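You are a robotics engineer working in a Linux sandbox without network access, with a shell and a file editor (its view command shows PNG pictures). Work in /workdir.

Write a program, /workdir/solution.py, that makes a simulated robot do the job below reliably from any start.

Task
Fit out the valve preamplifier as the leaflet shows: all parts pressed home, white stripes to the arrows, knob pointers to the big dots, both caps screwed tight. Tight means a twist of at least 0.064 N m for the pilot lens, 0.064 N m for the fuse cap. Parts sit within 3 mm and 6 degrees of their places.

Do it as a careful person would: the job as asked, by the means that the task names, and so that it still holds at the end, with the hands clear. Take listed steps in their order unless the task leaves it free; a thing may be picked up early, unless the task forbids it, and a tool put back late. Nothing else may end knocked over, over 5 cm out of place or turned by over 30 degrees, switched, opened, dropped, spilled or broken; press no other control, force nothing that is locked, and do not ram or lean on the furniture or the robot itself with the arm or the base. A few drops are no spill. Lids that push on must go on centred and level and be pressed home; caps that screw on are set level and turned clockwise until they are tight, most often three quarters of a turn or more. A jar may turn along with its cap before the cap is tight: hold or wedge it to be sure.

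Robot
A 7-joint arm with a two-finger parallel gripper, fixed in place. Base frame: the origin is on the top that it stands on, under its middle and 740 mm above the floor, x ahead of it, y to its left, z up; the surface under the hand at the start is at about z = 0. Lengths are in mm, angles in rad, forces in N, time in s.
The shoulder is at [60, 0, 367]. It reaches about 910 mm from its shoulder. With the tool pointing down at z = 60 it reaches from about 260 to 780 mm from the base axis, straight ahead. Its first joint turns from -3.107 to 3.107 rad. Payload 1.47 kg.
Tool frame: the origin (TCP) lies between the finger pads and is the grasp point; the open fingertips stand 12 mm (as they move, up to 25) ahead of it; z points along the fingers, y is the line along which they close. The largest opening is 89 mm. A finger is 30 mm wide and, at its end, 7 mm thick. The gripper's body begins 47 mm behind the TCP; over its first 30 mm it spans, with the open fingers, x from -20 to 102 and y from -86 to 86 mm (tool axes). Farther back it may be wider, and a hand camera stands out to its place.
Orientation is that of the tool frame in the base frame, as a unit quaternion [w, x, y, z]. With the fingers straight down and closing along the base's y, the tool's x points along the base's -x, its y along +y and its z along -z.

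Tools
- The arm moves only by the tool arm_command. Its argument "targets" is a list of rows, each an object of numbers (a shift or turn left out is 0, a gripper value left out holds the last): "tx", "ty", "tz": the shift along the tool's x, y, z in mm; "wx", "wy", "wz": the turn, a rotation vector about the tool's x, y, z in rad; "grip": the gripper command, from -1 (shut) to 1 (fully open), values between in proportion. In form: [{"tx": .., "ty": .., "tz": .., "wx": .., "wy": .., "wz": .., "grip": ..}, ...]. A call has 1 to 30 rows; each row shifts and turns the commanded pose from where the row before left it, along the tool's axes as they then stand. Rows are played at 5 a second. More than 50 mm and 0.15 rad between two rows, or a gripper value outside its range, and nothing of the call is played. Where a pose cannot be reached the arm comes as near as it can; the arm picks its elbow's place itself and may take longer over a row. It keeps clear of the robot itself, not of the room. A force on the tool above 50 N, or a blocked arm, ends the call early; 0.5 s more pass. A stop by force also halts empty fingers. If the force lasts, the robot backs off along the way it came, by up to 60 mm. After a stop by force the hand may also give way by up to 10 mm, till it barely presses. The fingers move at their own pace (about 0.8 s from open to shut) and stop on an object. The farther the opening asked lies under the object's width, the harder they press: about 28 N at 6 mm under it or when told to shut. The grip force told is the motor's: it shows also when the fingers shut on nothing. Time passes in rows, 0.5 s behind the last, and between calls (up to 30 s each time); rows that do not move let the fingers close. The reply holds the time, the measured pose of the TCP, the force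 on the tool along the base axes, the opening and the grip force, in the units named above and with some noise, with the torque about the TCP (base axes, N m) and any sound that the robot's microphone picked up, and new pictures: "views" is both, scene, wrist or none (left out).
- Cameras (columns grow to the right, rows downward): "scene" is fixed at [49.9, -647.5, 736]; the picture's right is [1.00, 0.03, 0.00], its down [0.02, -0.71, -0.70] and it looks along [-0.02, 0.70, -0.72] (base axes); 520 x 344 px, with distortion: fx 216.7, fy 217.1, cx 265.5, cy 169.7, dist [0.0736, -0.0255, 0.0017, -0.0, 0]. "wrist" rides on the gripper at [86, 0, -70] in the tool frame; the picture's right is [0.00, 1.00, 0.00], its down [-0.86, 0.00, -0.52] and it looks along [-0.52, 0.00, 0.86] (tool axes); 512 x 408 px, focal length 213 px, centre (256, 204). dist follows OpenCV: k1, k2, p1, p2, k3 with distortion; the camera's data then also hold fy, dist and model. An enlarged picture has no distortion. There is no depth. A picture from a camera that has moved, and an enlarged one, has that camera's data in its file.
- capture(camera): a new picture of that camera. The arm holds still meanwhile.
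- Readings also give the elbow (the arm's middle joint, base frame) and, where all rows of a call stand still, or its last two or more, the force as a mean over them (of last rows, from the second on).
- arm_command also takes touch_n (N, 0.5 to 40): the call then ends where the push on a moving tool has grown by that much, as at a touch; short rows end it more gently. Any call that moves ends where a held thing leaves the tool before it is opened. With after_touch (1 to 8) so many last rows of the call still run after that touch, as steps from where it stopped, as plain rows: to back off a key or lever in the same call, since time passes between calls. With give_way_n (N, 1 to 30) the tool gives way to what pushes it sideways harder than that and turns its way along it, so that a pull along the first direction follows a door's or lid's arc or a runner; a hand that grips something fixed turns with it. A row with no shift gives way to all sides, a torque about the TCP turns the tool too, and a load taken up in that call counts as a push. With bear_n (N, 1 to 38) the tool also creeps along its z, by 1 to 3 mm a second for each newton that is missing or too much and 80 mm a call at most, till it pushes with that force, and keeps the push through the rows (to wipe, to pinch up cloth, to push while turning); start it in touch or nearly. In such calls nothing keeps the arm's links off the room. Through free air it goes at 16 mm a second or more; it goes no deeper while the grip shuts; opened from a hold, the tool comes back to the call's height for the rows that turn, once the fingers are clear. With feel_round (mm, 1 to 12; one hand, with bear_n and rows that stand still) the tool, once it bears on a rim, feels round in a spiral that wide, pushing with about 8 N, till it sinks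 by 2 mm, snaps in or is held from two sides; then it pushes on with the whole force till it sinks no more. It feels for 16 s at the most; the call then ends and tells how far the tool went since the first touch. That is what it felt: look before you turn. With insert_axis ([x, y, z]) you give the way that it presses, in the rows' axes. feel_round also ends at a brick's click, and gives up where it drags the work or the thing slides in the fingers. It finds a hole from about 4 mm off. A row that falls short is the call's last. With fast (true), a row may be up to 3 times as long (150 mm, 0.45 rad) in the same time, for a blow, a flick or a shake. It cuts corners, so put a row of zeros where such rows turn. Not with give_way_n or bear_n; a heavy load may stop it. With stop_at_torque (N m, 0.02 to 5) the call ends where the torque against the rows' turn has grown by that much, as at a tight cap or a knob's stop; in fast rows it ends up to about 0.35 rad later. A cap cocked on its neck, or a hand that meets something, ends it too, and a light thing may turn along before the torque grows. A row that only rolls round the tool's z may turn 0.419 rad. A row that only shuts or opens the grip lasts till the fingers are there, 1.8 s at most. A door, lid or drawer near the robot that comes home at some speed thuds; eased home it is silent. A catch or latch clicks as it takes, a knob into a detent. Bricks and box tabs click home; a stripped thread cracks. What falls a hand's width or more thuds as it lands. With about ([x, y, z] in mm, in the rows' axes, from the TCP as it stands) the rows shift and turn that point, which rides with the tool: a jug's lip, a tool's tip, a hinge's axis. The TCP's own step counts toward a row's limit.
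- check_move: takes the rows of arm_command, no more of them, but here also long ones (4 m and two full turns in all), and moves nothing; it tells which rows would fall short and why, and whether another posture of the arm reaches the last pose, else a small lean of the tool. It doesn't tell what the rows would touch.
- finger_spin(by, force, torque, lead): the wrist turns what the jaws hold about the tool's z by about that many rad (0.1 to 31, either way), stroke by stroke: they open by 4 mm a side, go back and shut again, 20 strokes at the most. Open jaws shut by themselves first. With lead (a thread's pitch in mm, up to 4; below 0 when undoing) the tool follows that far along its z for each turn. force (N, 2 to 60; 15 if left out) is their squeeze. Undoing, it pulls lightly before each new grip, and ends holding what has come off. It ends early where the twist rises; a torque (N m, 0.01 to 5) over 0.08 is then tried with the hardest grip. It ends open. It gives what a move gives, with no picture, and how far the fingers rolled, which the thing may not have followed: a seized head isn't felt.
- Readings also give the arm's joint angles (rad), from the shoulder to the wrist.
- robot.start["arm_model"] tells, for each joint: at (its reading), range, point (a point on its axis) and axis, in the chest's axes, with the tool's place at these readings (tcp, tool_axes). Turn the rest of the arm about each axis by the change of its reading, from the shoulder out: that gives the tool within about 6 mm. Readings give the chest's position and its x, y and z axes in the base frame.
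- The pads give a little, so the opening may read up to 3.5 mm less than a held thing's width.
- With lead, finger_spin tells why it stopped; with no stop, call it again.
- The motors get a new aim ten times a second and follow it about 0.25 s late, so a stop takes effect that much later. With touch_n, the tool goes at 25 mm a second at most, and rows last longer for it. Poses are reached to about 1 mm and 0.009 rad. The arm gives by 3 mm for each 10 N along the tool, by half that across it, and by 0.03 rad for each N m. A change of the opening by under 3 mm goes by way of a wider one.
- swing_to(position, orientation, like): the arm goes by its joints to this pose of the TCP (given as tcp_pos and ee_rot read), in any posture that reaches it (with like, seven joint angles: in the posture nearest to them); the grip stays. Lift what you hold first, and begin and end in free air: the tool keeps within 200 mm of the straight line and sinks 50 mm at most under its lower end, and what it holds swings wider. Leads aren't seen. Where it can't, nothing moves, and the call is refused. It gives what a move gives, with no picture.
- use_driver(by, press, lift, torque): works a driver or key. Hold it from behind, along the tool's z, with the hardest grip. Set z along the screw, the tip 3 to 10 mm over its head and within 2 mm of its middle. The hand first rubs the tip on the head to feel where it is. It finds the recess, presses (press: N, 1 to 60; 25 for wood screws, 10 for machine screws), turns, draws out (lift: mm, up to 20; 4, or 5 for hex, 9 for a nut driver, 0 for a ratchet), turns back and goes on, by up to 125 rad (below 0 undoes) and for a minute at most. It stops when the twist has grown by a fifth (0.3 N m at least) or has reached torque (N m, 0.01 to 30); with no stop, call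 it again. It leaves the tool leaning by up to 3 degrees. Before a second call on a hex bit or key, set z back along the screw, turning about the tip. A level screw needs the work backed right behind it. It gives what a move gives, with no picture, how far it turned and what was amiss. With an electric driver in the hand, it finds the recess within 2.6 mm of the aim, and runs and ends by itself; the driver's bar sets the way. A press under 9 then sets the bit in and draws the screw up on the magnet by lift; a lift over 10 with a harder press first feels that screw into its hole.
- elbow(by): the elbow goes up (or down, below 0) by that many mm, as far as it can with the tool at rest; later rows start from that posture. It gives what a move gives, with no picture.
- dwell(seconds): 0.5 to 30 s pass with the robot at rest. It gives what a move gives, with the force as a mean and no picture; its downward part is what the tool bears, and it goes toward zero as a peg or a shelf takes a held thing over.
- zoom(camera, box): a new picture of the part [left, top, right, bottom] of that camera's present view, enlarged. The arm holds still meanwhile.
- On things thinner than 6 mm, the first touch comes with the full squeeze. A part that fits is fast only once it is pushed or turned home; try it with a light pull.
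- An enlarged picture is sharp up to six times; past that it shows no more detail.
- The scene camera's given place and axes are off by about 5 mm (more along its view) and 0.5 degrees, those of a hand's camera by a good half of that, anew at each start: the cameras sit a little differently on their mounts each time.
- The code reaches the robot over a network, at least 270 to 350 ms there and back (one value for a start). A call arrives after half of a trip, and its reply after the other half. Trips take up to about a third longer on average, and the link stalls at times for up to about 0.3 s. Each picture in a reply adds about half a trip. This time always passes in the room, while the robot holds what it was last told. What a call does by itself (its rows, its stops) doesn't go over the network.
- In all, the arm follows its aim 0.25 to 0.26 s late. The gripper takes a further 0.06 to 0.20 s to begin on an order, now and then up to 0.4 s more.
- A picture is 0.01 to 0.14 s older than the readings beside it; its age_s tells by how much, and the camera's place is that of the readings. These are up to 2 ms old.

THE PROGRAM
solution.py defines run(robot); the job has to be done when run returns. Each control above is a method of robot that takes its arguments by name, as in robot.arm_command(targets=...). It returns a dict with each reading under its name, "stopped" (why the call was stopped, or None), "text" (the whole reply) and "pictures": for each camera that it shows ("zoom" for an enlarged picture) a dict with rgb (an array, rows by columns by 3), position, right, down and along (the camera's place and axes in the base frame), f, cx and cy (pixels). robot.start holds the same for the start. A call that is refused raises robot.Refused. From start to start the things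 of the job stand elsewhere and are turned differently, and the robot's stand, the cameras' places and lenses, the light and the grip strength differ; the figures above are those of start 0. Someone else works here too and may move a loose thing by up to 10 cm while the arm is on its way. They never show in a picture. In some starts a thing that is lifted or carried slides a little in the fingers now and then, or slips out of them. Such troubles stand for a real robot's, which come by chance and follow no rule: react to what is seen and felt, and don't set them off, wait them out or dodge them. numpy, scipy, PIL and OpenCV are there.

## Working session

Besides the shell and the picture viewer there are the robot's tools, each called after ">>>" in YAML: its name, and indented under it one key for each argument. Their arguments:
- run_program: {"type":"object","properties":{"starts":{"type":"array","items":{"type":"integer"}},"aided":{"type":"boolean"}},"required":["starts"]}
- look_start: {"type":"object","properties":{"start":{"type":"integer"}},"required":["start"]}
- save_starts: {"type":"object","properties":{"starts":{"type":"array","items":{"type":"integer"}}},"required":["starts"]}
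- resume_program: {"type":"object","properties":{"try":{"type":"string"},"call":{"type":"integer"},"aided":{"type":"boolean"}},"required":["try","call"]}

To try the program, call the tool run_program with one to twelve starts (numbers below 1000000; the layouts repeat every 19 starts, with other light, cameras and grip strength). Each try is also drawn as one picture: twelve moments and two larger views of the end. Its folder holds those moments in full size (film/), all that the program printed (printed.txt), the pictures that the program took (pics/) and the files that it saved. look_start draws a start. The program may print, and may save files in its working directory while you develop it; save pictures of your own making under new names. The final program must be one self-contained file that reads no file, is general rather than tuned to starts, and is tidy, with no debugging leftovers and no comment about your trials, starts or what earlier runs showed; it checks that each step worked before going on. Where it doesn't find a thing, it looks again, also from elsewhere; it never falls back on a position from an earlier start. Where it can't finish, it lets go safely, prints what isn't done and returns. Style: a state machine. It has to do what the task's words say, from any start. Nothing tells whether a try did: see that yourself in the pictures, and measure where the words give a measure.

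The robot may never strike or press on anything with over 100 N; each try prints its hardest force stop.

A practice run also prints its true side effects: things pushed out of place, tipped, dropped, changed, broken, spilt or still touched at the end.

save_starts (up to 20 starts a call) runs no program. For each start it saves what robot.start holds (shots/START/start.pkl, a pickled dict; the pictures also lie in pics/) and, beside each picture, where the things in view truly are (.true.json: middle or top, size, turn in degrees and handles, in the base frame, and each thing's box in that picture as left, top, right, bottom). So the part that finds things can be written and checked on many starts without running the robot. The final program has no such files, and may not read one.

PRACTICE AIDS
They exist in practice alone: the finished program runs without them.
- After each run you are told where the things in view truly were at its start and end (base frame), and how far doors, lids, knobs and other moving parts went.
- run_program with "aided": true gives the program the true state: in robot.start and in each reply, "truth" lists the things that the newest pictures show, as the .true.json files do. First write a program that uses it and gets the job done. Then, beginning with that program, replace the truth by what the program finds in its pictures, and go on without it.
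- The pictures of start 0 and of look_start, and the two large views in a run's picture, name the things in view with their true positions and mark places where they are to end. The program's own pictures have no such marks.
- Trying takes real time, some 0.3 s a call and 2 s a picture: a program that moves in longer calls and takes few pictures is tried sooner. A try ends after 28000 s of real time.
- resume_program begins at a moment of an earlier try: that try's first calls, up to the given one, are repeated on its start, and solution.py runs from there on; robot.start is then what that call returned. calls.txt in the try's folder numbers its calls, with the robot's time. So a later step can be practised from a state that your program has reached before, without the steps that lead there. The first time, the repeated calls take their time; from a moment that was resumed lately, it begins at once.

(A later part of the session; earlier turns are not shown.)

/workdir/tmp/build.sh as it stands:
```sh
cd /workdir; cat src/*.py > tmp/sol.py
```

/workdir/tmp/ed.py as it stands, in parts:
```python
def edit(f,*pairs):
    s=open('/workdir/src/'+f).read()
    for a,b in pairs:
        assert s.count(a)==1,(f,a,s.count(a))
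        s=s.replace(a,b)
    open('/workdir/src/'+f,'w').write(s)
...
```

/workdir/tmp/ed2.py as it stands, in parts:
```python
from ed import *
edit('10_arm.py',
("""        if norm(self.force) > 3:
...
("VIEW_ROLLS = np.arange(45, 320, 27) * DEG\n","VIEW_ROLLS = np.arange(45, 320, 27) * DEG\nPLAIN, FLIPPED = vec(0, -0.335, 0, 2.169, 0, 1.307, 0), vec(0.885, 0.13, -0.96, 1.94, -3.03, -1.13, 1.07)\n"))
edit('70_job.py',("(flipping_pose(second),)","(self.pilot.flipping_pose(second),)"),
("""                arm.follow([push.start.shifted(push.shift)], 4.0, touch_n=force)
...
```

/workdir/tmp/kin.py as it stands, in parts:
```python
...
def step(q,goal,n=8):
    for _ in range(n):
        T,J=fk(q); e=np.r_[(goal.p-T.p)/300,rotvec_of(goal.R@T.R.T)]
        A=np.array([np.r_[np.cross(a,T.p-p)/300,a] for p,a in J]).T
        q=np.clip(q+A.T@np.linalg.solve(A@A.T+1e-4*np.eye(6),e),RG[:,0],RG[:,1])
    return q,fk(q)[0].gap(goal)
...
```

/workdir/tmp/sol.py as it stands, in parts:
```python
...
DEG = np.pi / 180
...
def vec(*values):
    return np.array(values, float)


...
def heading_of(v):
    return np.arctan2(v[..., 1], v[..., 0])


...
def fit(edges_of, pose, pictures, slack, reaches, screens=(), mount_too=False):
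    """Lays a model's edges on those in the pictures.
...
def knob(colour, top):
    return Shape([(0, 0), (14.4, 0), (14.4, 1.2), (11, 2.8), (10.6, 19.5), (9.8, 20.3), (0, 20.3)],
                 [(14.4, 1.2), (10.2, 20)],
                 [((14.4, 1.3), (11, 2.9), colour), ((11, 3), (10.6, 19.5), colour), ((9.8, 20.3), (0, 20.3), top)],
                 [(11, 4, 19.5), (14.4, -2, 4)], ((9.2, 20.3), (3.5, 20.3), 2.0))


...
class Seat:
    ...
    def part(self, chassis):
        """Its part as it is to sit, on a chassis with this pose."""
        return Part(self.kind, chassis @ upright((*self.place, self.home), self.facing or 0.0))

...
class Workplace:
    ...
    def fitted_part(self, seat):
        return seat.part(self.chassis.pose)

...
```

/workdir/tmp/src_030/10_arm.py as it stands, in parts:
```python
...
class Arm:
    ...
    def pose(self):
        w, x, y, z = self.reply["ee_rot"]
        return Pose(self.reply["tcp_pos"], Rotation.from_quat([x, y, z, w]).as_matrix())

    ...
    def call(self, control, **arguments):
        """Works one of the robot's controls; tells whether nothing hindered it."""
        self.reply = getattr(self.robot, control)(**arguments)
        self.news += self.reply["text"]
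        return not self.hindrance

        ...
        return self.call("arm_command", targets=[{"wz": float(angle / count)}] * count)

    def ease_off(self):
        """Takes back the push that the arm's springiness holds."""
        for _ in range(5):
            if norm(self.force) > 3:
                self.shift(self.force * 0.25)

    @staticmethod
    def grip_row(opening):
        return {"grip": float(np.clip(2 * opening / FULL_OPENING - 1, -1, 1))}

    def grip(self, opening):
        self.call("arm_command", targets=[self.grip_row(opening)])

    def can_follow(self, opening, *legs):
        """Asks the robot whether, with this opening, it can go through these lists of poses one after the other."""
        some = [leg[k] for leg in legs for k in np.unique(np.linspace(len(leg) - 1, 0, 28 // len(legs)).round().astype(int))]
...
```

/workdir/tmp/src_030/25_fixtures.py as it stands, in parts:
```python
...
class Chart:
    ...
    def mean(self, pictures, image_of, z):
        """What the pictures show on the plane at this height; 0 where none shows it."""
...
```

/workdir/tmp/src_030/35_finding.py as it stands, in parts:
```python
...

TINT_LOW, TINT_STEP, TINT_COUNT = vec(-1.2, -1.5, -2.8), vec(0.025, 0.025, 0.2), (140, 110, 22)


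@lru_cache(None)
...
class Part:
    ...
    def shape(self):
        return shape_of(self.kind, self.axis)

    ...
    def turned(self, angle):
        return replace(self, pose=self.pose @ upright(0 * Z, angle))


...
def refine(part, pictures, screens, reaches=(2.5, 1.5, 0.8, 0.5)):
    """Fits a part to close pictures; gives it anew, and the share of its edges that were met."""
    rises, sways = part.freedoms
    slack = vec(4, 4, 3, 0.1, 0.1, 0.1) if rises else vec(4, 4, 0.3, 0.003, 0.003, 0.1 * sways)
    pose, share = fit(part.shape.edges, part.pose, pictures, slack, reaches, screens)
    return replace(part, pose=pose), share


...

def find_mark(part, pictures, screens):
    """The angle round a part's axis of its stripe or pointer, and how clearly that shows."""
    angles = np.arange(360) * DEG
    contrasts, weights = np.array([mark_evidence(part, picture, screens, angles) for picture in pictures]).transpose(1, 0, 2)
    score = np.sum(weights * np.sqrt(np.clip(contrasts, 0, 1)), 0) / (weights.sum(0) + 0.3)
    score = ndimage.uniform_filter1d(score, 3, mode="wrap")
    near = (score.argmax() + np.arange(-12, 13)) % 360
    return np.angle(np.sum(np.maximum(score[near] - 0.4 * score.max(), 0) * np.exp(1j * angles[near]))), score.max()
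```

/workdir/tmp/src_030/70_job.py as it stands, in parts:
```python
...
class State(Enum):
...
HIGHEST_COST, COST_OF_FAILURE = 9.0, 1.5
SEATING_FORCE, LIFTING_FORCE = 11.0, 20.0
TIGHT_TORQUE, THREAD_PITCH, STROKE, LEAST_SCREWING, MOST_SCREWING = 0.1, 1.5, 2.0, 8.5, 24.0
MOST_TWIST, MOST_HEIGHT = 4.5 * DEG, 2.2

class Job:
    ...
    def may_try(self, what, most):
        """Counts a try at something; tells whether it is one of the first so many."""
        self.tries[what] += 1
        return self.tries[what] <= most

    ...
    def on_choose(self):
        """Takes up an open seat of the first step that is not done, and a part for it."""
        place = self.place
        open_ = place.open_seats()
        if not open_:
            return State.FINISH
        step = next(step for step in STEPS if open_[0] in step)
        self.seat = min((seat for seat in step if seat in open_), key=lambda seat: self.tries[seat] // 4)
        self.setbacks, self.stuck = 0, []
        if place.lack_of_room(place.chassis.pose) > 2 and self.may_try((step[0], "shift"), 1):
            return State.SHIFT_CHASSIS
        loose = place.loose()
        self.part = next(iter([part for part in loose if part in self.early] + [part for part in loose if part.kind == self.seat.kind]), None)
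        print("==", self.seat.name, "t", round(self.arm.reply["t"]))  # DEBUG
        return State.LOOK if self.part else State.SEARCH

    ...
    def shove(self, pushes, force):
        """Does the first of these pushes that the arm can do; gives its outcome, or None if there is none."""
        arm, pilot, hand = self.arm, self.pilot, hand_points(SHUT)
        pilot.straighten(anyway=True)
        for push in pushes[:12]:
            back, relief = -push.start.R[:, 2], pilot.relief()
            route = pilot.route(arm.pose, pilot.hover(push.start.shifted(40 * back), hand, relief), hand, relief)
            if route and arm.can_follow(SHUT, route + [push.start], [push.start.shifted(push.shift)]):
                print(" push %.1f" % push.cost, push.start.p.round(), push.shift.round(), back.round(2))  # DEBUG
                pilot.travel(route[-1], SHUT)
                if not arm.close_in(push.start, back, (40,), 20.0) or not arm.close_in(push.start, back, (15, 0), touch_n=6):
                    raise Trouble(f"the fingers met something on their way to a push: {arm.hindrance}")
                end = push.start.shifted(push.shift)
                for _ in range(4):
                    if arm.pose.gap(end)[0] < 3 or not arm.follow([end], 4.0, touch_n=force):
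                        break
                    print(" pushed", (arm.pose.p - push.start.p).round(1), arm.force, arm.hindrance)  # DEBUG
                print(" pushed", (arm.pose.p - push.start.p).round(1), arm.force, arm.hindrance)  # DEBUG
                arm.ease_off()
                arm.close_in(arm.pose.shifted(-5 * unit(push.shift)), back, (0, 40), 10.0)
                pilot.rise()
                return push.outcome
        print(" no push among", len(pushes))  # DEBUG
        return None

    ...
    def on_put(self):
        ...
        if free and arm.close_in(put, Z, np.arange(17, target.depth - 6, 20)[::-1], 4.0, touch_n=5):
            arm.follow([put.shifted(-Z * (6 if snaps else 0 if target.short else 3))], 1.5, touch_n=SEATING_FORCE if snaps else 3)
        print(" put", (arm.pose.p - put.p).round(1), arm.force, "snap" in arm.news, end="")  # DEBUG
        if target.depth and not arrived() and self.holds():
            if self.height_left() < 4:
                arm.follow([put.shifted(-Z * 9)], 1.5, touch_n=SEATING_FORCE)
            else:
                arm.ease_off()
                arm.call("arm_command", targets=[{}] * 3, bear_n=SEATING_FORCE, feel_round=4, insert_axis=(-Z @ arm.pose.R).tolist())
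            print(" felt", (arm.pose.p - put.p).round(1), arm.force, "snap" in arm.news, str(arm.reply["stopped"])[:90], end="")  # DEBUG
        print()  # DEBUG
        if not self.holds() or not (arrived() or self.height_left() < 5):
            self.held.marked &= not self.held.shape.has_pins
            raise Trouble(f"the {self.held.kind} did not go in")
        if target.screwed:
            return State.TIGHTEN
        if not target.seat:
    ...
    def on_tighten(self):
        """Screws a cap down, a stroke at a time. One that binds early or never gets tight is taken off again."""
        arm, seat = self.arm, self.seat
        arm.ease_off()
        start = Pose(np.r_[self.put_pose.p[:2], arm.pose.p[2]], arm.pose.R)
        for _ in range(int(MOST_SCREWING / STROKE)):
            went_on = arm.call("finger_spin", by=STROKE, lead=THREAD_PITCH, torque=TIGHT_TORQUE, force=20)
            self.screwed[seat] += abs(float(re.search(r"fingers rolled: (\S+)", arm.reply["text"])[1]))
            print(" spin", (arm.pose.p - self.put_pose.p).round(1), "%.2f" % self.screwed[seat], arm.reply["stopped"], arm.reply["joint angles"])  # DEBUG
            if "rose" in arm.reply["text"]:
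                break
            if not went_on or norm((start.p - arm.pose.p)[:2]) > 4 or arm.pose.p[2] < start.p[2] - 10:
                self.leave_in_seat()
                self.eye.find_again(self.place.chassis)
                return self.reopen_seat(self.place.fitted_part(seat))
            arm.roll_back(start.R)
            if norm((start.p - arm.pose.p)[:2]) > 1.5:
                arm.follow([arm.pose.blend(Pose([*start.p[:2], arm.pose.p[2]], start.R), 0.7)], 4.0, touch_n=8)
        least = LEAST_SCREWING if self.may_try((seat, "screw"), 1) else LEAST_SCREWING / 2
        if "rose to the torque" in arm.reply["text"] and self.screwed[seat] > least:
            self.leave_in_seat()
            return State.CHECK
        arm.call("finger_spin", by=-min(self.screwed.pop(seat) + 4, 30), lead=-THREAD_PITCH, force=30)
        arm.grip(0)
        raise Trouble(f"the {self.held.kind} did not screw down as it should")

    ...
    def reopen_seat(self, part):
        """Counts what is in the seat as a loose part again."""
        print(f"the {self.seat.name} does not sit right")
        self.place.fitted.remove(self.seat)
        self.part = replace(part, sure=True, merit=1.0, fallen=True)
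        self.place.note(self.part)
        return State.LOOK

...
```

```bash
cd /workdir/tmp; cp -r ../src src_031; python3 - <<'E'
from ed import *
edit('35_finding.py',
('''def find_mark(part, pictures, screens):''','''def pointer_twist(knob, pictures, screens):
    """By how much the long edges of a knob's pointer are turned from its x axis; 0 if no picture shows them well."""
    fits = [fit(lambda eye: POINTER_EDGES, knob.pose, [picture], vec(2, 2, 0, 0, 0, 1), (0.9, 0.5, 0.4), screens) for picture in pictures]
    return np.mean([heading_of(pose.R[:, 0] @ knob.pose.R) for pose, share in fits if share > 0.85] or [0.0])


def find_mark(part, pictures, screens):'''.replace('knob,','part,').replace('knob.pose','part.pose')),
('''    return np.angle(np.sum(np.maximum(score[near] - 0.4 * score.max(), 0) * np.exp(1j * angles[near]))), score.max()''',
'''    angle = np.angle(np.sum(np.maximum(score[near] - 0.4 * score.max(), 0) * np.exp(1j * angles[near])))
    if part.stands and not part.shape.has_pins:
        angle += pointer_twist(part.turned(angle), pictures, screens)
    return angle, score.max()'''),
('''(140, 110, 22)
''','''(140, 110, 22)
POINTER_EDGES = np.array(list(product(np.linspace(2.3, 9.5, 30), (-1.1, 1.1), [20.6]))), np.tile(X, (60, 1))
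'''))
edit('70_job.py',
('''                arm.call("arm_command", targets=[{}] * 3, bear_n=SEATING_FORCE, feel_round=4, insert_axis=(-Z @ arm.pose.R).tolist())''',
'''                arm.feel_for_hole(SEATING_FORCE if snaps else GENTLE_FORCE)'''),
('''            else:
                arm.ease_off()
                arm.feel''','''            else:
                arm.feel'''),
('SEATING_FORCE, LIFTING_FORCE = 11.0, 20.0','GENTLE_FORCE, SEATING_FORCE, LIFTING_FORCE = 7.0, 11.0, 20.0'),
('MOST_TWIST, MOST_HEIGHT = 4.5 * DEG','MOST_TWIST, MOST_HEIGHT = 4.0 * DEG'),
('''                return self.reopen_seat(self.place.fitted_part(seat))
''','''                self.reopen_seat(self.place.fitted_part(seat))
                return State.CHOOSE
'''),
('self.may_try((step[0], "shift"), 1)','self.may_try((step[0], "shift"), 2)'))
edit('10_arm.py',
('''    @staticmethod
    def grip_row''','''    def feel_for_hole(self, force):
        """Bears down on a rim with what is held, and feels round till that sinks in."""
        self.ease_off()
        self.call("arm_command", targets=[{}] * 3, bear_n=force, feel_round=4, insert_axis=(-Z @ self.pose.R).tolist())

    @staticmethod
    def grip_row'''))
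E
cd ..; sh tmp/build.sh; cat src/15_solids.py src/25_fixtures.py
```

```text
# -------------------------------------------------------------------- solids

class Box:
    def __init__(self, low, high, pose=Pose()):
        self.half = np.abs(np.subtract(high, low)) / 2
        self.pose = pose @ Pose(np.add(low, high) / 2)
        self.bound = norm(self.half)

    def distance(self, points):
        over = np.abs(self.pose.into(points)) - self.half
        return norm(np.maximum(over, 0)) + np.minimum(over.max(-1), 0)

    def entry(self, eye, rays):
        """How many times its length each ray from the eye goes before it enters; infinite where it misses."""
        start, ways = local_rays(self.pose, eye, rays)
        return first_inside([((-half - at) / way, (half - at) / way) for half, at, way in zip(self.half, start, ways)])

    def skin(self, spacing):
        """Points all over its faces."""
        lines = [np.linspace(-h, h, int(np.ceil(2 * h / spacing)) + 1) for h in self.half]
        grid = np.stack(np.meshgrid(*lines), -1).reshape(-1, 3)
        return self.pose.out(grid[np.any(np.abs(grid) > self.half - 1e-6, -1)])


class Cylinder:
    def __init__(self, radius, low, high, pose=Pose()):
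        self.radius, self.half = radius, (high - low) / 2
        self.pose = pose @ Pose(Z * (low + high) / 2)
        self.bound = np.hypot(radius, self.half)

    def distance(self, points):
        local = self.pose.into(points)
        out, up = np.hypot(local[..., 0], local[..., 1]) - self.radius, np.abs(local[..., 2]) - self.half
        return np.hypot(np.maximum(out, 0), np.maximum(up, 0)) + np.minimum(np.maximum(out, up), 0)

    def entry(self, eye, rays):
        (x, y, z), (dx, dy, dz) = local_rays(self.pose, eye, rays)
        flat = dx * dx + dy * dy
        nearest = -(x * dx + y * dy) / flat
        half = np.sqrt(np.maximum(nearest ** 2 - (x * x + y * y - (self.radius - 0.3) ** 2) / flat, 0))
        return first_inside([(nearest - half, nearest + half), ((-self.half - z) / dz, (self.half - z) / dz)])

    def skin(self, spacing):
        around = level(np.linspace(0, 2 * np.pi, int(2 * np.pi * self.radius / spacing) + 4, endpoint=False))
        heights = np.linspace(-self.half, self.half, int(2 * self.half / spacing) + 2)
        return self.pose.out((self.radius * around + heights[:, None, None] * Z).reshape(-1, 3))


def local_rays(pose, eye, rays):
    return np.moveaxis(pose.into(eye), -1, 0), np.moveaxis(rays @ pose.R, -1, 0) + 1e-9


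def first_inside(spans):
    first = np.max([np.minimum(*span) for span in spans], 0)
    return np.where((first > 0) & (first < np.min([np.maximum(*span) for span in spans], 0)), first, np.inf)


def first_entry(eye, rays, solids):
    return np.min([solid.entry(eye, rays) for solid in solids] + [np.full(rays.shape[:-1], np.inf)], 0)


def hidden(points, eye, solids):
    return first_entry(eye, points - eye, solids) < 0.996


def fingertip(opening):
    """How far the fingertips stand ahead of the TCP."""
    return np.sqrt(55 ** 2 - (opening / 2 - 9) ** 2) - 29.9


def finger_solids(opening):
    tip, gap = fingertip(opening), opening / 2
    pieces = [(16, 0, 7, 0, 39), (8, 7, 14, 8, 45), (14, 0, 18, 39, 56), (12, 0, 32, 52, 70), (7, 15, 48, 61, 92)]
    return [Box((-wide, side * (gap + inner), tip - back), (wide, side * (gap + outer), tip - front))
            for wide, inner, outer, front, back in pieces for side in (-1, 1)]


PALM = Box((-26, -50, -80), (26, 50, -44))
CAMERA_BODY = Box((-15, -15, -15), (15, 15, 15), Pose((90, 0, -78), LENS_AXES))
HAND_BODY = [PALM, CAMERA_BODY, Box((-36, -53, -150), (36, 53, -80)), Box((-59, -20, -120), (-33, 20, -75)),
             Box((34, -8, -126), (80, 8, -84)), Cylinder(58, -300, -150)]


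@lru_cache(None)
def hand_points(*openings):
    """Points all over the hand, with the fingers at each of these openings."""
    fingers = [solid.skin(8 if k < 4 else 15) for opening in openings for k, solid in enumerate(finger_solids(opening))]
    return np.concatenate(fingers + [solid.skin(15 if solid.bound < 70 else 26) for solid in HAND_BODY])


def meets_robot(p, R):
    """Whether the robot keeps the hand from these poses; it always reckons with the fingers wide open."""
    points, meets = np.concatenate([solid.skin(16) for solid in finger_solids(FULL_OPENING)[:6]]), BASE_PLATE.distance(p) < 70
    meets[meets] = BASE_PLATE.distance(p[meets, None] + points @ R[meets].transpose(0, 2, 1)).min(1) < 0
    return meets


def arm_room(p, R, solids):
    """How far the wrist, and the forearm that joins it from one side, surely stay from these solids and the bench."""
    wrist, forearm, offset, _ = links(p, R)
    aside = np.cross(R[..., 2], offset)
    spine = np.stack([wrist - back * forearm + out * aside for back, out in ((0, 0), (0, 60), (70, 50), (140, 25), (210, 0))])
    room = spine[..., 2].copy()
    for solid in solids:
        near = norm(spine - solid.pose.p) < solid.bound + 90
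        room[near] = np.minimum(room[near], solid.distance(spine[near]))
    return np.where(meets_robot(p, R), 0, np.where(needs_flip(p, R), np.inf, room.min(0) - 55))


class Relief:
    """How high things stand on a square of the bench, with several margins round them and up to headroom above."""

    def __init__(self, solids, middle, half, cell, margins, headroom=np.inf):
        self.corner, self.cell, self.margins = np.float32([middle[0] - half, middle[1] - half]), cell, margins
        self.count, self.tall = int(2 * half / cell), [solid for solid in solids if solid.pose.p[2] + solid.bound > 75]
        heights = np.zeros((self.count, self.count), np.float32)
        for skin in sorted((solid.skin(999 if isinstance(solid, Box) else 8) for solid in solids), key=lambda skin: skin[:, 2].max()):
            corners = np.round(16 * ((skin[:, :2] - self.corner) / cell - 0.5)).astype(np.int32)
            cv2.fillConvexPoly(heights, cv2.convexHull(corners), float(skin[:, 2].max()), shift=4)
        discs = [cv2.getStructuringElement(cv2.MORPH_ELLIPSE, (2 * int(margin / cell) + 1,) * 2) for margin in margins]
        self.layers = [(cv2.dilate(heights, disc) + min(margin, headroom)).ravel() for disc, margin in zip(discs, margins)]

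    def cells(self, x, y):
        column, row = (np.clip((along - corner) / self.cell, 0, self.count - 1).astype(np.int32) for along, corner in zip((x, y), self.corner))
        return row * self.count + column

    def height(self, points):
        return self.layers[0][self.cells(points[..., 0], points[..., 1])]

    def clearance(self, points, p, R):
        """For each pose, the widest margin that the arm and all these points of the tool keep; 0 where they keep none."""
        found = np.zeros(len(p))
        for some in np.array_split(np.arange(len(p)), len(p) // 200 + 1):
            x, y, z = (np.float32(R[some]) @ np.float32(points.T) + np.float32(p[some, :, None])).transpose(1, 0, 2)
            cells = self.cells(x, y)
            for layer, margin in zip(self.layers, self.margins):
                found[some[np.all(z > layer[cells], 1)]] = margin
        free = found > 0
        found[free] = np.minimum(found[free], np.r_[0, self.margins][np.searchsorted(self.margins, arm_room(p[free], R[free], self.tall))])
        return found


# ------------------------------------------------------------------ fixtures

def circle(x, y, z, radius, spacing=3.0):
    """Marks along a level circle. A mark is a point and the tangent there."""
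    angles = np.linspace(0, 2 * np.pi, max(int(2 * np.pi * radius / spacing), 10), endpoint=False)
    return np.c_[vec(x, y, z) + radius * level(angles), level(angles + np.pi / 2)]


def polyline(corners, spacing=5.0):
    corners = np.array(corners, float)
    sides = [(np.linspace(a, b, int(norm(b - a) / spacing) + 2)[1:-1], unit(b - a)) for a, b in zip(corners, corners[1:])]
    return np.concatenate([np.c_[points, way + 0 * points] for points, way in sides])


def rectangle(half_x, half_y, z, spacing=5.0):
    return polyline([(sx * half_x, sy * half_y, z) for sx, sy in ((1, 1), (-1, 1), (-1, -1), (1, -1), (1, 1))], spacing)


def marks_of(marks):
    return lambda eye: (marks[:, :3], marks[:, 3:])


DECK, SOCKET_TOP = 55.0, 69.5
SOCKETS = [(-128, 69), (-60, 69), (8, 69), (-128, 5), (-64, 5), (0, 5), (64, 5), (128, 5)]
SHAFTS = [(-81, -67), (-27, -67), (27, -67), (81, -67)]
LAMP, FUSE_HOLDER = (-135, -67), (135, -67)
CHASSIS_MARKS = np.concatenate(
    [circle(x, y, z, radius) for x, y in SOCKETS for z, radius in ((SOCKET_TOP, 17.4), (SOCKET_TOP, 4.2), (DECK, 24.45))]
    + [circle(x, y, DECK, 13.4) for x, y in SHAFTS])

RACK_TOP = 20.0
RACK_HOLES = [(60.0 * i, 68.3 * j) for i in (-1, 0, 1) for j in (-1, 0, 1)]
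RACK_MARKS = np.concatenate([circle(x, y, RACK_TOP, 11.2) for x, y in RACK_HOLES] + [rectangle(87, 98, RACK_TOP)])
STAND_TOP = 12.0
STAND_HOLES = [(26, 0, 0), (-26, 0, 0)]
STAND_MARKS = rectangle(50, 18, STAND_TOP, 3.0)

LEAFLET_SLOPE = 60.5 * DEG
LEAFLET_MARKS = polyline([(-211, 113, 202), (-211, 0, 2), (211, 0, 2), (211, 113, 202)], 8.0)
BASE_PLATE = Box((-137, -133, 0), (140, 218, 104))
ROBOT_SOLIDS = [BASE_PLATE, Cylinder(75, 0, 480), Cylinder(52, 0, 900, Pose((-95, 160, 0)))]


def chassis_solids(pose):
    def post(place, radius, top):
        return Cylinder(radius, DECK, top, pose @ Pose((*place, 0)))

    return ([Box((-165, -100, 0), (165, 100, DECK), pose), Box((62, 36, DECK), (162, 98, 111), pose),
             post(LAMP, 9, 69), post(FUSE_HOLDER, 8, 75)]
            + [post(place, 17.4, SOCKET_TOP) for place in SOCKETS] + [post(place, 3, 70) for place in SHAFTS])


def leaflet_solids(pose):
    """The leaflet, its stand and the wall behind them."""
    cuts, sloping = (-3, 12, 30, 55, 85, 120, 160, 205, 255, 310), pose @ Pose(R=turn(X * LEAFLET_SLOPE))
    return ([Box((-219, low, -8), (219, high, 3), sloping) for low, high in zip(cuts, cuts[1:])]
            + [Box((-213, 60, 0), (213, 200, 100), pose), Box((-213, 115, 0), (213, 200, 200), pose),
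               Box((-2000, 195, 0), (2000, 400, 1500), pose)])


class Chart:
    """A square of the bench seen from above, in cells."""

    def __init__(self, middle, half, cell):
        self.cell = cell
        self.corner = vec(middle[0] - half, middle[1] - half, 0)
        line = np.arange(0, 2 * half, cell)
        self.points = self.corner + np.stack(np.meshgrid(line, line, [0]), -1)[:, :, 0]

    def warp(self, picture, image, z):
        """The image as it falls on the plane at this height."""
        camera = picture.camera
        mapping = picture.matrix @ np.column_stack([X * self.cell, Y * self.cell, self.corner + Z * z - camera.p])
        return cv2.warpPerspective(image, mapping, self.points.shape[:2], flags=cv2.INTER_LINEAR | cv2.WARP_INVERSE_MAP)

    def at(self, layer, points):
        return pick(layer.astype(np.float32, copy=False), (points - self.corner)[..., :2] / self.cell)

    def mean(self, pictures, image_of, z):
        """What the pictures show on the plane at this height; 0 where none shows it."""
        total = count = np.float32(0.01)
        for picture in pictures:
            seen = self.warp(picture, picture.free(), z)
            if seen.any():
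                total, count = total + seen * self.warp(picture, image_of(picture), z), count + seen
        return (total - 0.01) / count + np.zeros(self.points.shape[:2], np.float32)

    def edges(self, pictures, z):
        """The edges on the plane at this height, as most of the pictures show them."""
        total, count = np.zeros(self.points.shape[:2], complex), np.full(self.points.shape[:2], 0.7)
        for picture in pictures:
            seen = self.warp(picture, picture.free(), z) > 0.99
            if not seen.any():
                continue
            points, camera = self.points[seen] + Z * z, picture.camera
            spread = max(0.9 * self.cell * np.median(picture.scale(points)), 1.0)
            found = self.warp(picture, picture.edges(spread), z)[seen] @ np.array([1, 1j])
            normal, local = np.exp(0.5j * np.angle(found)), camera.into(points)
            across = np.c_[normal.real, normal.imag, -(normal.real * local[:, 0] + normal.imag * local[:, 1]) / local[:, 2]]
            total[seen] += np.abs(found) * np.exp(2j * heading_of(across @ camera.R.T))
            count[seen] += 1
        return total / count

    def edge_terms(self, pictures, marks):
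        return [(marks[marks[:, 2] == z], self.edges(pictures, z)) for z in np.unique(marks[:, 2])]

    def best_match(self, terms, headings, allowed=1.0):
        """Where marks agree best with their layers, of edges or of plain values: the pose, and a score of up to 1."""
        marks = np.concatenate([some for some, _ in terms])
        half = int(norm(marks[:, :2]).max() / self.cell) + 1
        best = (None, -1.0)
        for heading in headings:
            score = 0
            for some, layer in terms:
                column, row = np.round(upright(0 * Z, heading).out(some[:, :3])[:, :2] / self.cell).astype(int).T + half
                angles = 2 * (heading_of(some[:, 3:]) + heading)
                channels = [(layer.real, -np.cos(angles)), (layer.imag, -np.sin(angles))] if np.iscomplexobj(layer) else [(layer, 1)]
                for values, weights in channels:
                    stencil = np.zeros((2 * half + 1, 2 * half + 1), np.float32)
                    np.add.at(stencil, (row, column), weights / len(marks))
                    score = score + cv2.filter2D(values.astype(np.float32), -1, stencil, borderType=cv2.BORDER_CONSTANT)
            score = score * allowed
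            place = np.unravel_index(np.argmax(score), score.shape)
            best = max(best, (upright(self.points[place], heading), score[place]), key=lambda found: found[1])
        return best


ON_BENCH = vec(15, 15, 0, 0, 0, 0.2)


def showing(pictures, points, share=0.25):
    return [picture for picture in pictures if picture.inside(picture.project(points)).mean() > share]


def settle(marks, pose, pictures, reaches, screens=(), mount_too=False):
    """Fits the marks of something that stands on the bench."""
    pictures = showing(pictures, pose.out(marks[:, :3]), 0.1)
    return fit(marks_of(marks), pose, pictures, ON_BENCH, reaches, screens, mount_too) if pictures else (pose, 0.0)


@dataclass(eq=False)
class Fixture:
    """The chassis or one of the two wooden blocks: the valve rack and the fuse stand."""
    marks: np.ndarray
    build: callable
    pose: Pose

    @property
    def solids(self):
        return self.build(self.pose)

    def refit(self, pictures, reaches=(3, 1.5, 0.8), screens=()):
        """Tells whether the pictures show it at about its place, and then sets that place right."""
        pose, share = settle(self.marks, self.pose, pictures, reaches, self.solids + list(screens))
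        if share > 0.6:
            self.pose = pose
        return share > 0.6

    def spotted(self, pictures, chart, turns):
        """A copy, turned by one of these angles, where the pictures show what is most like it; good to a few mm."""
        half_x, half_y, half_z = self.solids[0].half
        terms = chart.edge_terms(pictures, np.concatenate([self.marks, rectangle(half_x, half_y, 2 * half_z)]))
        return replace(self, pose=chart.best_match(terms, heading_of(self.pose.R[:, 0]) + turns)[0])


def calibrate(chassis, pictures):
    """Fits the chassis and the camera's mount together, from several starts if need be; tells whether that went well."""
    lens, fits = pictures[0].lens, []
    for error in [lens.error] + [np.r_[6 * level(side), 0, 0, 0] for side in SIDES[::6]]:
        lens.error, pose = error, chassis.pose
        for reaches in ((16, 14, 12), (9, 7, 5), (3, 2, 1, 0.6, 0.6)):
            pose, share = settle(CHASSIS_MARKS, pose, pictures, reaches, chassis_solids(pose), mount_too=True)
        fits.append((share, pose, lens.error))
        if share > 0.85:
            break
    share, chassis.pose, lens.error = max(fits, key=lambda found: found[0])
    print("calibrated", ["%.2f" % found[0] for found in fits], chassis.pose.p.round(1), (lens.error * vec(1, 1, 1, 1e3, 1e3, 1e3)).round(1))  # DEBUG
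    return share > 0.5


def measure_bench_tint(pictures, chassis):
    """Sets the bench's tint to the commonest one round the chassis."""
    points = chassis.out(np.concatenate([rectangle(165 + out, 100 + out, 0) for out in (40, 80, 120, 160)])[:, :3])
    tints = np.concatenate([pick(picture.tints(), picture.project(points))[picture.inside(picture.project(points))]
                            for picture in showing(pictures, points, 0.1)])[:, :2]
    tint = np.median(tints, 0)
    for width in (0.2, 0.1, 0.1):
        tint = np.average(tints, 0, np.exp(-0.5 * (norm(tints - tint) / width) ** 2))
    pictures[0].lens.bench_tint = pictures[0].lens.bench_tint + tint


def find_leaflet(pictures, chart, bare, elsewhere):
    """The leaflet: roughly by its foot, with paper behind and the bare bench in front, then by its bright ends."""
    paper = chart.mean(pictures, lambda picture: np.clip((picture.rgb.min(-1) - np.float32(80)) / 60, 0, 1), 0)
    terms = [(polyline([(-205, 12, 0), (205, 12, 0), (150, 70, 0), (-150, 70, 0)]), paper * (1 - bare) * elsewhere),
             (polyline([(-235, 15, 0), (-222, -10, 0), (222, -10, 0), (235, 15, 0)]), bare)]
    pose, score = chart.best_match(terms, np.arange(0, 360, 3) * DEG)
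    pose, slides, steps = settle(LEAFLET_MARKS, pose, pictures, (12, 6, 2))[0], np.arange(-120, 121, 3.0), 0
    ends = LEAFLET_MARKS[LEAFLET_MARKS[:, 5] != 0, :3]
    beside = np.array([ends + np.outer(np.sign(ends[:, 0]) * out, X) for out in (-4, 4)])
    for picture in pictures:
        pixels = picture.project(pose.out(beside + slides[:, None, None, None] * X))
        inside, outside = pick(picture.tones().mean(-1), pixels).transpose(1, 0, 2)
        steps = steps + np.sum((inside - outside) * (pick(picture.free(), pixels).min(1) > 0.99), 1)
    return settle(LEAFLET_MARKS, pose @ Pose(X * slides[np.argmax(steps)]), pictures, (3, 2))[0] if score > 0.45 else None


def find_block(marks, pictures, chart, allowed, screens):
    top, (half_x, half_y) = marks[0, 2], marks[:, :2].max(0)
    wood = chart.mean(pictures, lambda picture: likeness(picture.tints(), "wood"), top)
    terms = chart.edge_terms(pictures, marks) + [(rectangle(half_x - 7, half_y - 7, top), wood),
                                                 (rectangle(half_x + 9, half_y + 9, top, 10.0), 1 - wood)]
    pose, score = chart.best_match(terms, np.arange(0, 180, 4) * DEG, allowed)
    return Fixture(marks, lambda at: [Box((-half_x, -half_y, 0), (half_x, half_y, top), at)],
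                   settle(marks, pose, pictures, (6, 4, 2, 1.5), screens)[0]) if score > 0.42 else None
```

```bash
cd /workdir; cat src/50_grips.py src/60_pilot.py
```

```text
# ------------------------------------------------------------ choosing a grip

MARGINS, MARGIN_COSTS = (2, 4, 8, 14), (1.0, 0.35, 0.1, 0.0)
TAKE_GAPS, RELEASE_GAP, GRAZE = (7.0, 3.5, 2.5), 3.5, 1.3


@dataclass
class Grips:
    """Ways to hold a part at one width: the tool's places p and axes R in the part's frame, and how poor each hold is."""
    width: float
    p: np.ndarray
    R: np.ndarray
    cost: np.ndarray

    def some(self, which):
        return Grips(self.width, self.p[which], self.R[which], self.cost[which])

    def around(self, pose, sides):
        """The tool's places and axes for each grip from each of these sides of a part."""
        axes = pose.R @ turn(np.outer(sides, Z))
        return pose.p + np.einsum("sij,gj->gsi", axes, self.p), axes @ self.R[:, None]


def contact_length(waist, tool):
    """Over how many mm the pads lie on this waist; their rims count less."""
    radius, low, high = waist
    x, _, z = tool.into(np.outer(np.arange(low + 0.5, high), Z)).T
    depth = fingertip(2 * radius) - z
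    return np.sum(np.clip(np.min([16 - np.abs(x), depth, 39 - depth], 0) / min(radius, 5), 0, 1))


def fingertip_places(shape, waist, axes):
    """Where the middle of the fingertips may be: near the waist or, as a small part lies low, with one corner just off the ground."""
    radius, low, high = waist
    heights = np.linspace(low, high, min(int((high - low) / 2), 6) + 1)
    places = [Z * height + axes[:, 2] * depth for height, depth in product(heights, (-10, -6, -3, 0, 3, 6, 10, 15))]
    ahead = np.sign(axes[0].round(2))
    corner = X * ahead[2] * (radius - 1.8 + shape.sink) - axes[:, 0] * 16 * ahead[0] * ahead[2]
    return places + [corner + Z * height for height in np.arange(low - 8, high + 9, 2) if ahead[2] and shape.height < 40]


@lru_cache(None)
def grips_of(shape, waist):
    radius, skin, found = waist[0], shape.skin(), {}
    for slant in np.arange(-165, 181, 15) * DEG:
        axes = turn(Y * slant) @ STRAIGHT_DOWN
        for place in fingertip_places(shape, waist, axes):
            tool = Pose(place - axes[:, 2] * fingertip(2 * radius), axes)
            contact, points = contact_length(waist, tool), tool.into(skin)
            wide = points[np.abs(points[:, 1]) > radius + 0.5]
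            if contact > min(0.5 * radius, 3) and min(solid.distance(points).min() for solid in HAND_BODY) > 4 and \
                    all(np.all(solid.distance(wide) > 2) for solid in finger_solids(2 * radius)):
                found[(slant, *np.round(tool.p / 2))] = tool.p, tool.R, contact, abs(slant)
    p, R, contacts, slants = map(np.array, zip(*found.values()))
    loose = np.maximum(1 - contacts / min(26, contacts[slants == slants.min()].max()), 0)
    return Grips(2 * radius, p, R, 3 * loose ** 2 + 0.5 * slants + 0.3 * shape.waists.index(waist))


def way_out(R):
    """The steepest way along which the open pads slide off what is between them."""
    return unit(square_to(R[..., 1], Z))


def crampedness(room):
    return np.where(room > 0, np.interp(room, MARGINS, MARGIN_COSTS), np.inf)


def sides_of(pose):
    """Angles round a part, of which one points straight up if it lies."""
    return SIDES + heading_of(pose.R[2])


def cheapest(costs, count):
    """The flat indices of the lowest finite costs."""
    return np.argsort(costs, None)[:min(np.isfinite(costs).sum(), count)]


@dataclass
class Target:
    """Where a part is to be put: its pose when it is let go, and how much higher its foot first meets something."""
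    pose: Pose
    depth: float = 0.0
    cost: float = 0.0
    fixture: Fixture = None
    seat: Seat = None
    short: float = 0.0

    @property
    def snaps(self):
        return self.seat is not None and self.seat.snaps and not self.short

    @property
    def keyed(self):
        return self.seat is not None and self.seat.facing is not None

    @property
    def screwed(self):
        return self.seat is not None and self.seat.screwed


@dataclass
class Plan:
    """The tool's poses for taking and putting a part, the part's pose in the end, its width, and the gap with which the fingers come."""
    take: Pose
    put: Pose
    goal: Pose
    width: float
    gap: float
    target: Target
    cost: float

    @property
    def opening(self):
        return self.width + 2 * self.gap

    @property
    def rest(self):
        """The part's pose after it is let go: from a small tilt it falls upright."""
        return upright(self.goal.p * vec(1, 1, 0)) if 0.7 < self.goal.R[2, 2] < 0.97 else self.goal


def best_first(plans):
    return list(islice(unlike(sorted(plans, key=lambda plan: plan.cost), lambda plan: [plan.take, plan.put]), 8))


class Planner:
    """Chooses how to hold a part, and where to put it down if it cannot go to its seat in one move."""

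    def __init__(self, place, part, solids=None):
        self.place, self.part, self.solids = place, part, solids or place.solids([part])

    def relief(self, pose):
        return Relief(self.solids, pose.p, 380, 1.0, MARGINS, 1.5)

    def costs(self, grips, pose, sides, gap, strain_of=strain):
        """How awkward and how cramped each grip is from each side; infinite where it cannot be taken."""
        (p, R), relief = grips.around(pose, sides), self.relief(pose)
        costs, hand = strain_of(p, R), hand_points(round(grips.width), round(grips.width + 2 * gap))
        for points, out, weight in ((hand[::9], 0, 0.01), (hand, 0, 0.7), (hand, 30, 0.3)):
            left = np.isfinite(costs)
            costs[left] += weight * crampedness(relief.clearance(points, p[left] + out * way_out(R[left]), R[left]))
        return costs

    def put_costs(self, grips, target, sides):
        costs = self.costs(grips, target.pose, sides, RELEASE_GAP, strain_with_flip) + target.cost
        if target.screwed:
            costs += 0.5 * np.abs(wrist_parts(*grips.around(target.pose, sides))[0] - 4)
            relief, hand, spun = self.relief(target.pose), hand_points(round(grips.width + 9)), wrist_axes(0.0, SIDES, 0 * Z)
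            for k, (p, R) in enumerate(zip(grips.p, grips.R)):
                costs[k] += crampedness(R[2, 2] < -0.997 and relief.clearance(hand, np.tile(target.pose.out(p - 4 * Z), (36, 1)), spun).min())
        return costs

    def onward(self, grips, takes, gaps, sides, targets):
        """The best plans that begin with these grips, given what it costs to take each from each side."""
        found = []
        for target in targets:
            put_sides = sides if target.keyed else sides_of(target.pose)
            puts = self.put_costs(grips, target, put_sides)
            ends = np.indices(takes.shape)[1] if target.keyed else np.repeat(puts.argmin(1)[:, None], len(sides), 1)
            costs = takes + np.take_along_axis(puts, ends, 1)
            for k, side in zip(*np.unravel_index(cheapest(costs, 60), costs.shape)):
                take, put = (pose @ upright(0 * Z, angle) @ Pose(grips.p[k], grips.R[k])
                             for pose, angle in ((self.part.pose, sides[side]), (target.pose, put_sides[ends[k, side]])))
                found.append(Plan(take, put, put @ take.inverse() @ self.part.pose, grips.width, gaps[k, side], target, costs[k, side]))
        return found

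    @cached_property
    def takes(self):
        """For each waist, the grips that can be taken best, with their costs and gaps from each side. At need the fingers graze the bench."""
        found, pose = [], self.part.pose.shifted(Z * self.part.sink)
        for waist in self.part.shape.waists:
            grips = grips_of(self.part.shape, waist)
            costs = [self.costs(grips, pose, sides_of(pose), gap) + 0.4 * k for k, gap in enumerate(TAKE_GAPS[:2])]
            if np.min(costs) > 3 and not self.part.sink:
                costs.append(self.costs(grips, pose.shifted(Z * GRAZE), sides_of(pose), TAKE_GAPS[2]) + 1.0)
            gaps, costs = np.take(TAKE_GAPS, np.argmin(costs, 0)), np.min(costs, 0) + grips.cost[:, None]
            best = cheapest(costs.min(1), 150)
            found += [(grips.some(best), costs[best], gaps[best])] * (len(best) > 0)
        return found

    @property
    def take_cost(self):
        return min([costs.min() for _, costs, _ in self.takes], default=np.inf)

    def plans(self, targets):
        """Plans for moving the part to one of these targets, the best first."""
        return best_first(plan for takes in self.takes for plan in self.onward(*takes, sides_of(self.part.pose), targets))

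    def plans_as_held(self, tool, width, targets):
        """The same for a part that the tool, at this pose, already holds."""
        grip, nothing = self.part.pose.inverse() @ tool, np.zeros((1, 1))
        return best_first(self.onward(Grips(width, grip.p[None], grip.R[None], nothing[0]), nothing, nothing, nothing[0], targets))

    def free_spots(self, count):
        """Places on the bare bench with much room round them, in easy reach and not far from the part."""
        points = self.place.chart.points[::3, ::3].reshape(-1, 3)
        points = points[self.place.on_bench(points, 90) & (np.abs(stretch(points) - 480) < 170) & (np.abs(bearing(points)) < 2)]
        room = np.min([solid.distance(points + Z * 10) for solid in self.solids], 0)
        worth = np.minimum(room, 130) - 0.15 * np.abs(stretch(points) - 500) - 0.04 * norm(points - self.part.middle)
        spots = []
        for k in np.argsort(-worth):
            if len(spots) < count and room[k] > 45 and all(norm(points[k] - spot) > 90 for spot in spots):
                spots.append(points[k])
        return spots

    def bench_targets(self, tilt, cost, drop=0.0):
        """Ways to let go of the part over the bench: its axis so far from the upright, its lowest point so high."""
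        found, skin = [], self.part.shape.skin()
        for spot in self.free_spots(2):
            for side in bearing(spot) + vec(-120, -75, 75, 120)[:4 if tilt % np.pi else 1] * DEG:
                axes = axes_from(np.cos(tilt) * Z + np.sin(tilt) * level(side), Z)
                points = skin @ axes.T
                found.append(Target(Pose(spot - np.r_[points.mean(0)[:2], points[:, 2].min() - drop], axes), cost=cost))
        return found

    def standing_targets(self):
        """Free holes of the blocks and free spots on the bench. A squat part rights itself from a small tilt."""
        part = self.part
        holes = [hole for hole in self.place.holes(part.kind) if all(solid.distance(hole + Z * 38) > 22 for solid in self.solids)]
        holes.sort(key=lambda hole: abs(stretch(hole) - 520))
        targets = [Target(upright(hole), 13.5, 1.2, self.place.block_for(part.kind)) for hole in holes[:4] if part.shape.mark or not part.stands]
        if not part.stands and part.shape.height < 3 * part.shape.radius:
            targets += self.bench_targets(0.6 * np.arctan(2 * part.shape.radius / part.shape.height), 1.8, 2.0)
        return targets + (self.bench_targets(0.0, 2.0 if holes else 1.2) if part.kind != "fuse" else [])

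    def lying_targets(self):
        """Ways to lay the part on the bench, each with the cost of going on from there; one on its head may also stay so for now."""
        seat = next(seat for seat in self.place.open_seats() if seat.kind == self.part.kind)
        targets, seats = self.bench_targets(np.pi / 2, 0.5, self.part.shape.sink), seat_targets(self.place, seat) * (seat.facing is None)
        for target in targets:
            then = Planner(self.place, replace(self.part, pose=target.pose), self.solids)
            target.cost += min([plan.cost for plan in then.plans(then.standing_targets() + seats)] + [5.0])
        if self.part.axis[2] < -0.8:
            targets += self.bench_targets(115 * DEG, 4.0, 2.0) + self.bench_targets(np.pi, 5.5)
        return targets


def seat_targets(place, seat):
    home = place.fitted_part(seat).pose
    return [Target(home.shifted(Z * short), seat.rim - seat.home - short, 1.5 * k, place.chassis, seat, short) for k, short in enumerate(seat.shorts)]


def hemmed_in_later(place):
    """The loose parts that are much harder to take once the chassis has filled up to their step."""
    found = []
    for part in place.loose():
        last = max(k for k, step in enumerate(STEPS) if any(seat.kind == part.kind for seat in step))
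        fitted = [place.fitted_part(seat).solid for step in STEPS[:last + 1] for seat in step]
        later = Planner(place, part, place.furniture() + fitted).take_cost
        if later > 3 and later > Planner(place, part, place.furniture()).take_cost + 1.5:
            found.append(part)
    return found


# ---------------------------------------------------------- moving and looking

class Trouble(Exception):
    """A move that did not go as planned."""


LEANS = np.array([0 * Z] + [0.35 * level(side) for side in np.arange(6) * np.pi / 3] + [0.7 * level(side * DEG) for side in (-130, -90, -50)])
VIEW_ROLLS = np.arange(45, 320, 27) * DEG
PLAIN, FLIPPED = vec(0, -0.335, 0, 2.169, 0, 1.307, 0), vec(0.885, 0.13, -0.96, 1.94, -3.03, -1.13, 1.07)


class Pilot:
    """Takes the hand about without touching anything, and takes the pictures."""

    def __init__(self, arm, place):
        self.arm, self.place, self.lens = arm, place, Lens()
        self.load = np.zeros((0, 3))

    @property
    def opening(self):
        """The opening for looking about: wide, unless the hand holds something."""
        return None if len(self.load) else FULL_OPENING

    def relief(self):
        return Relief(self.place.solids(), SHOULDER, 1100, 4.0, (12, 28))

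    def route(self, start, goal, points, relief):
        """The lowest way up, across and down that is free, if need be with the arm drawn in; None if there is none."""
        fallback, least = None, min(joint_room(start.p, start.R).min() - 0.05, -0.1)
        for reach, height in product((np.inf, 470, 380), min(start.p[2], goal.p[2]) + vec(0, 40, 80, 130, 190, 260, 340)):
            ends = [raised(end, height) for end in (start, goal)]
            stops = ends[:1] + [raised(drawn_in(end, reach), height) for end in ends if stretch(end.p) > reach] + ends[1:]
            poses = stops[:1] + [pose for leg in zip(stops, stops[1:]) for pose in arc(*leg)]
            p, R = np.array([pose.p for pose in poses]), np.array([pose.R for pose in poses])
            between = [a.blend(b, 0.5) for a, b in zip(poses, poses[1:])]
            room = relief.clearance(points, np.r_[p, [pose.p for pose in between]], np.r_[R, [pose.R for pose in between]]).min()
            if room and joint_room(p, R).min() > least:
                if room == relief.margins[-1]:
                    return poses + [goal]
                fallback = fallback or poses + [goal]
        return fallback

    def hover(self, pose, points, relief):
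        """The lowest pose straight above this one at which these points of the tool are well clear."""
        rises = np.arange(0, 260, 10.0)
        room = relief.clearance(points, pose.p + np.outer(rises, Z), np.tile(pose.R, (len(rises), 1, 1)))
        return pose.shifted(Z * rises[np.argmax(room > 0)])

    @property
    def is_flipped(self):
        return needs_flip(self.arm.pose.p, self.arm.pose.R) and abs(self.arm.joints[4]) > 1.9

    def straighten(self, anyway=False, side=None):
        """Brings the arm back to its plain posture, high above the bench and at this bearing, if it is flipped or has begun to wind itself up."""
        arm = self.arm
        if self.is_flipped:
            self.go_through([arm.pose.shifted(Z * 80), self.flipping_pose(arm.pose)])
            self.go_through(arm.course_to(posture(PLAIN, bearing(arm.pose.p), 4.9)))
        if anyway or abs(arm.joints[2]) > 0.9 or abs(arm.joints[4]) > 1.9:
            print(" straighten", arm.reply["joint angles"], end="")  # DEBUG
            side = np.clip(bearing(arm.pose.p) if side is None else side, -1.5, 1.5)
            joints = posture(PLAIN, side, np.clip(wrist_parts(arm.pose.p, arm.pose.R)[0], 2, 4.3))
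            rest = arm.pose_at(joints)
            arm.follow(self.route(arm.pose, rest, self.points(), self.relief()) or [arm.pose.shifted(Z * (rest.p[2] - arm.pose.p[2]))])
            if arm.pose.p[2] > 300:
                arm.swing(joints)
            print(" ->", arm.reply["joint angles"])  # DEBUG

    def flip(self, near, opening):
        """Brings the wrist to the far side of the tool. The arm finds that posture only if it comes from the left."""
        for ahead in (0.4, 0.9):
            self.straighten(True, bearing(near.p) + ahead)
            self.travel(self.flipping_pose(near), opening)
            self.go_through(self.arm.course_to(posture(FLIPPED, bearing(near.p))))
            print(" flipped", self.arm.reply["joint angles"])  # DEBUG
            if abs(self.arm.joints[4]) > 1.9:
                return
        raise Trouble("the wrist did not flip")

    def flipping_pose(self, near):
        """Where the wrist is flipped on the way to a pose near the robot, and back on the way from it."""
        return self.arm.pose_at(posture(FLIPPED, bearing(near.p)))

    def points(self, opening=None):
        """Points all over the hand and what it holds, as it is and once it has this opening."""
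        return np.r_[hand_points(*{round(self.arm.width), round(opening or self.arm.width)}), self.load]

    def go_through(self, poses, opening=None):
        arm = self.arm
        if not arm.follow([pose for pose, last in zip(poses, [arm.pose] + poses) if max(pose.gap(last)) > 1e-3] or poses, opening=opening):
            raise Trouble(f"the arm was stopped on its way: {arm.hindrance}")

    def travel(self, goal, opening=None):
        for anyway in (False, True):
            if anyway or self.is_flipped:
                self.straighten(anyway)
            if anyway and opening:
                self.arm.grip(opening)
            poses = self.route(self.arm.pose, goal, self.points(opening), self.relief())
            if poses:
                return self.go_through(poses, opening)
        raise Trouble("there is no free way for the hand")

    def go_above(self, pose, opening=None):
        """Goes to where the hand hovers over this pose, with the wrist flipped if it has to be."""
        goal = self.hover(pose, self.points(opening), self.relief())
        if not needs_flip(goal.p, goal.R):
            return self.travel(goal, opening)
        if not self.is_flipped:
            self.flip(goal, opening)
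        return self.go_through([goal.shifted(Z * 80), goal], opening)

    def rise(self):
        """Takes the hand straight up till it is well clear."""
        self.arm.follow([self.hover(self.arm.pose, self.points(), self.relief())], 20.0)

    def picture(self, box):
        reply = self.arm.robot.zoom(camera="wrist", box=[int(side) for side in box])
        return Picture(reply["pictures"]["zoom"], self.lens, self.arm.width)

    def picture_of(self, point, radius):
        """An enlarged picture of a ball round this point."""
        local = (self.arm.pose @ Pose(LENS_PLACE, LENS_AXES)).into(point)
        half = np.clip(213 * radius * norm(local) / local[2] ** 2, 34, 204) * vec(512 / 408, 1)
        middle = np.clip(vec(256, 204) + 213 * local[:2] / local[2], half, vec(512, 408) - half)
        return self.picture(np.r_[middle - half, middle + half].round())

    def vantage(self, point, distance, slants, worth, screens):
        """The best free pose from which the camera sees this point; worth rates the ways from the point to the camera."""
        start = self.arm.pose
        ways = np.array([np.sin(slant) * level(side) + np.cos(slant) * Z for slant in slants for side in np.arange(24) * np.pi / 12])
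        gains = worth(ways) - 5.0 * np.array([hidden(point[None], point + distance * way, screens)[0] for way in ways])
        rolls, leans = map(np.array, zip(*product(VIEW_ROLLS, LEANS)))
        R = np.tile(wrist_axes(bearing(point), rolls, leans), (len(ways), 1, 1))
        sights, gains = np.repeat(-distance * ways, len(rolls), 0), np.repeat(gains, len(rolls))
        p, local = point - sights - R @ LENS_PLACE, np.einsum("ni,nij->nj", sights, R @ LENS_AXES)
        across, down = (local[:, :2] / np.maximum(local[:, 2:], 1)).T
        effort = norm(p - start.p) / 1500 + np.abs(wrist_parts(p, R)[0] - wrist_parts(start.p, start.R)[0]) / 8
        costs = 0.3 * strain(p, R) + effort + 0.3 * (across ** 2 + (down + 0.25) ** 2) - gains
        costs[(np.abs(across) > 0.8) | (down < -0.6) | (down > -0.1)] = np.inf
        best = np.argsort(costs)[:min(np.isfinite(costs).sum(), 500)]
        relief, points = self.relief(), self.points(self.opening)
        free = [Pose(p[k], R[k]) for k in best[relief.clearance(points, p[best], R[best]) == relief.margins[-1]][:40]]
        routes = filter(None, (self.route(start, pose, points, relief) for pose in unlike(free, lambda pose: [pose])))
        return next((poses[-1] for poses in islice(routes, 3) if self.arm.can_follow(self.opening or self.arm.width, poses)), None)

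    def view(self, point, radius, distance, slants, worth, screens=()):
        """Goes to a good vantage and takes a picture there; None if there is none."""
        for farther in (1.0, 1.3, 1.0, 1.7):
            self.straighten(anyway=farther == 1.3)
            pose = self.vantage(point, distance * farther, slants, worth, screens)
            if pose:
                self.travel(pose, self.opening)
                return self.picture_of(point, radius)
        return None

    def sweep(self, rounds):
        """Pictures of the whole bench, from high up."""
        pictures = []
        for radius, roll, lean, sides in rounds:
            self.straighten()
            for side in sides:
                if self.arm.follow(arc(self.arm.pose, sweep_pose(radius, roll, lean, side))):
                    pictures += [self.picture(box) for box in ((0, 0, 256, 230), (256, 0, 512, 230))]
        return pictures


def raised(pose, height):
    """The pose lifted towards this height, as far as the arm can follow."""
    p = pose.p + np.outer(np.linspace(0, max(height - pose.p[2], 0), 10), Z)
    room = joint_room(p, np.tile(pose.R, (len(p), 1, 1))).min(0)
    return Pose(p[np.cumprod(room > min(room[0], 0) - 0.04).sum() - 1], pose.R)


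def drawn_in(pose, reach):
    """The pose brought to this distance from the shoulder's axis, and so far upright that the wrist keeps off the robot."""
    side, (roll, lean) = bearing(pose.p), wrist_parts(pose.p, pose.R)
    return Pose(pose.p - level(side) * (stretch(pose.p) - reach), wrist_axes(side, roll, lean * 0.5 / max(norm(lean), 0.5)))


def sweep_pose(radius, roll, lean, side):
    """A pose high above the bench; its angles are in degrees."""
    return Pose(SHOULDER * vec(1, 1, 0) + radius * level(side * DEG) + 340 * Z, wrist_axes(side * DEG, roll * DEG, -Y * lean * DEG))


def posture(joints, side, roll=np.pi):
    """These joint angles, with the arm turned to this bearing and the hand rolled."""
    return joints + vec(side, 0, 0, 0, 0, 0, np.pi - roll)


def apart_from(pictures, point, side):
    """Rates ways to the camera by how much they differ from those of these pictures, and lie to this side."""
    def worth(ways):
        apart = [angle_between(ways, picture.camera.p - point) for picture in pictures]
        return np.min(apart + [np.full(len(ways), 1.3)], 0) + 3 * ways @ side
    return worth
```

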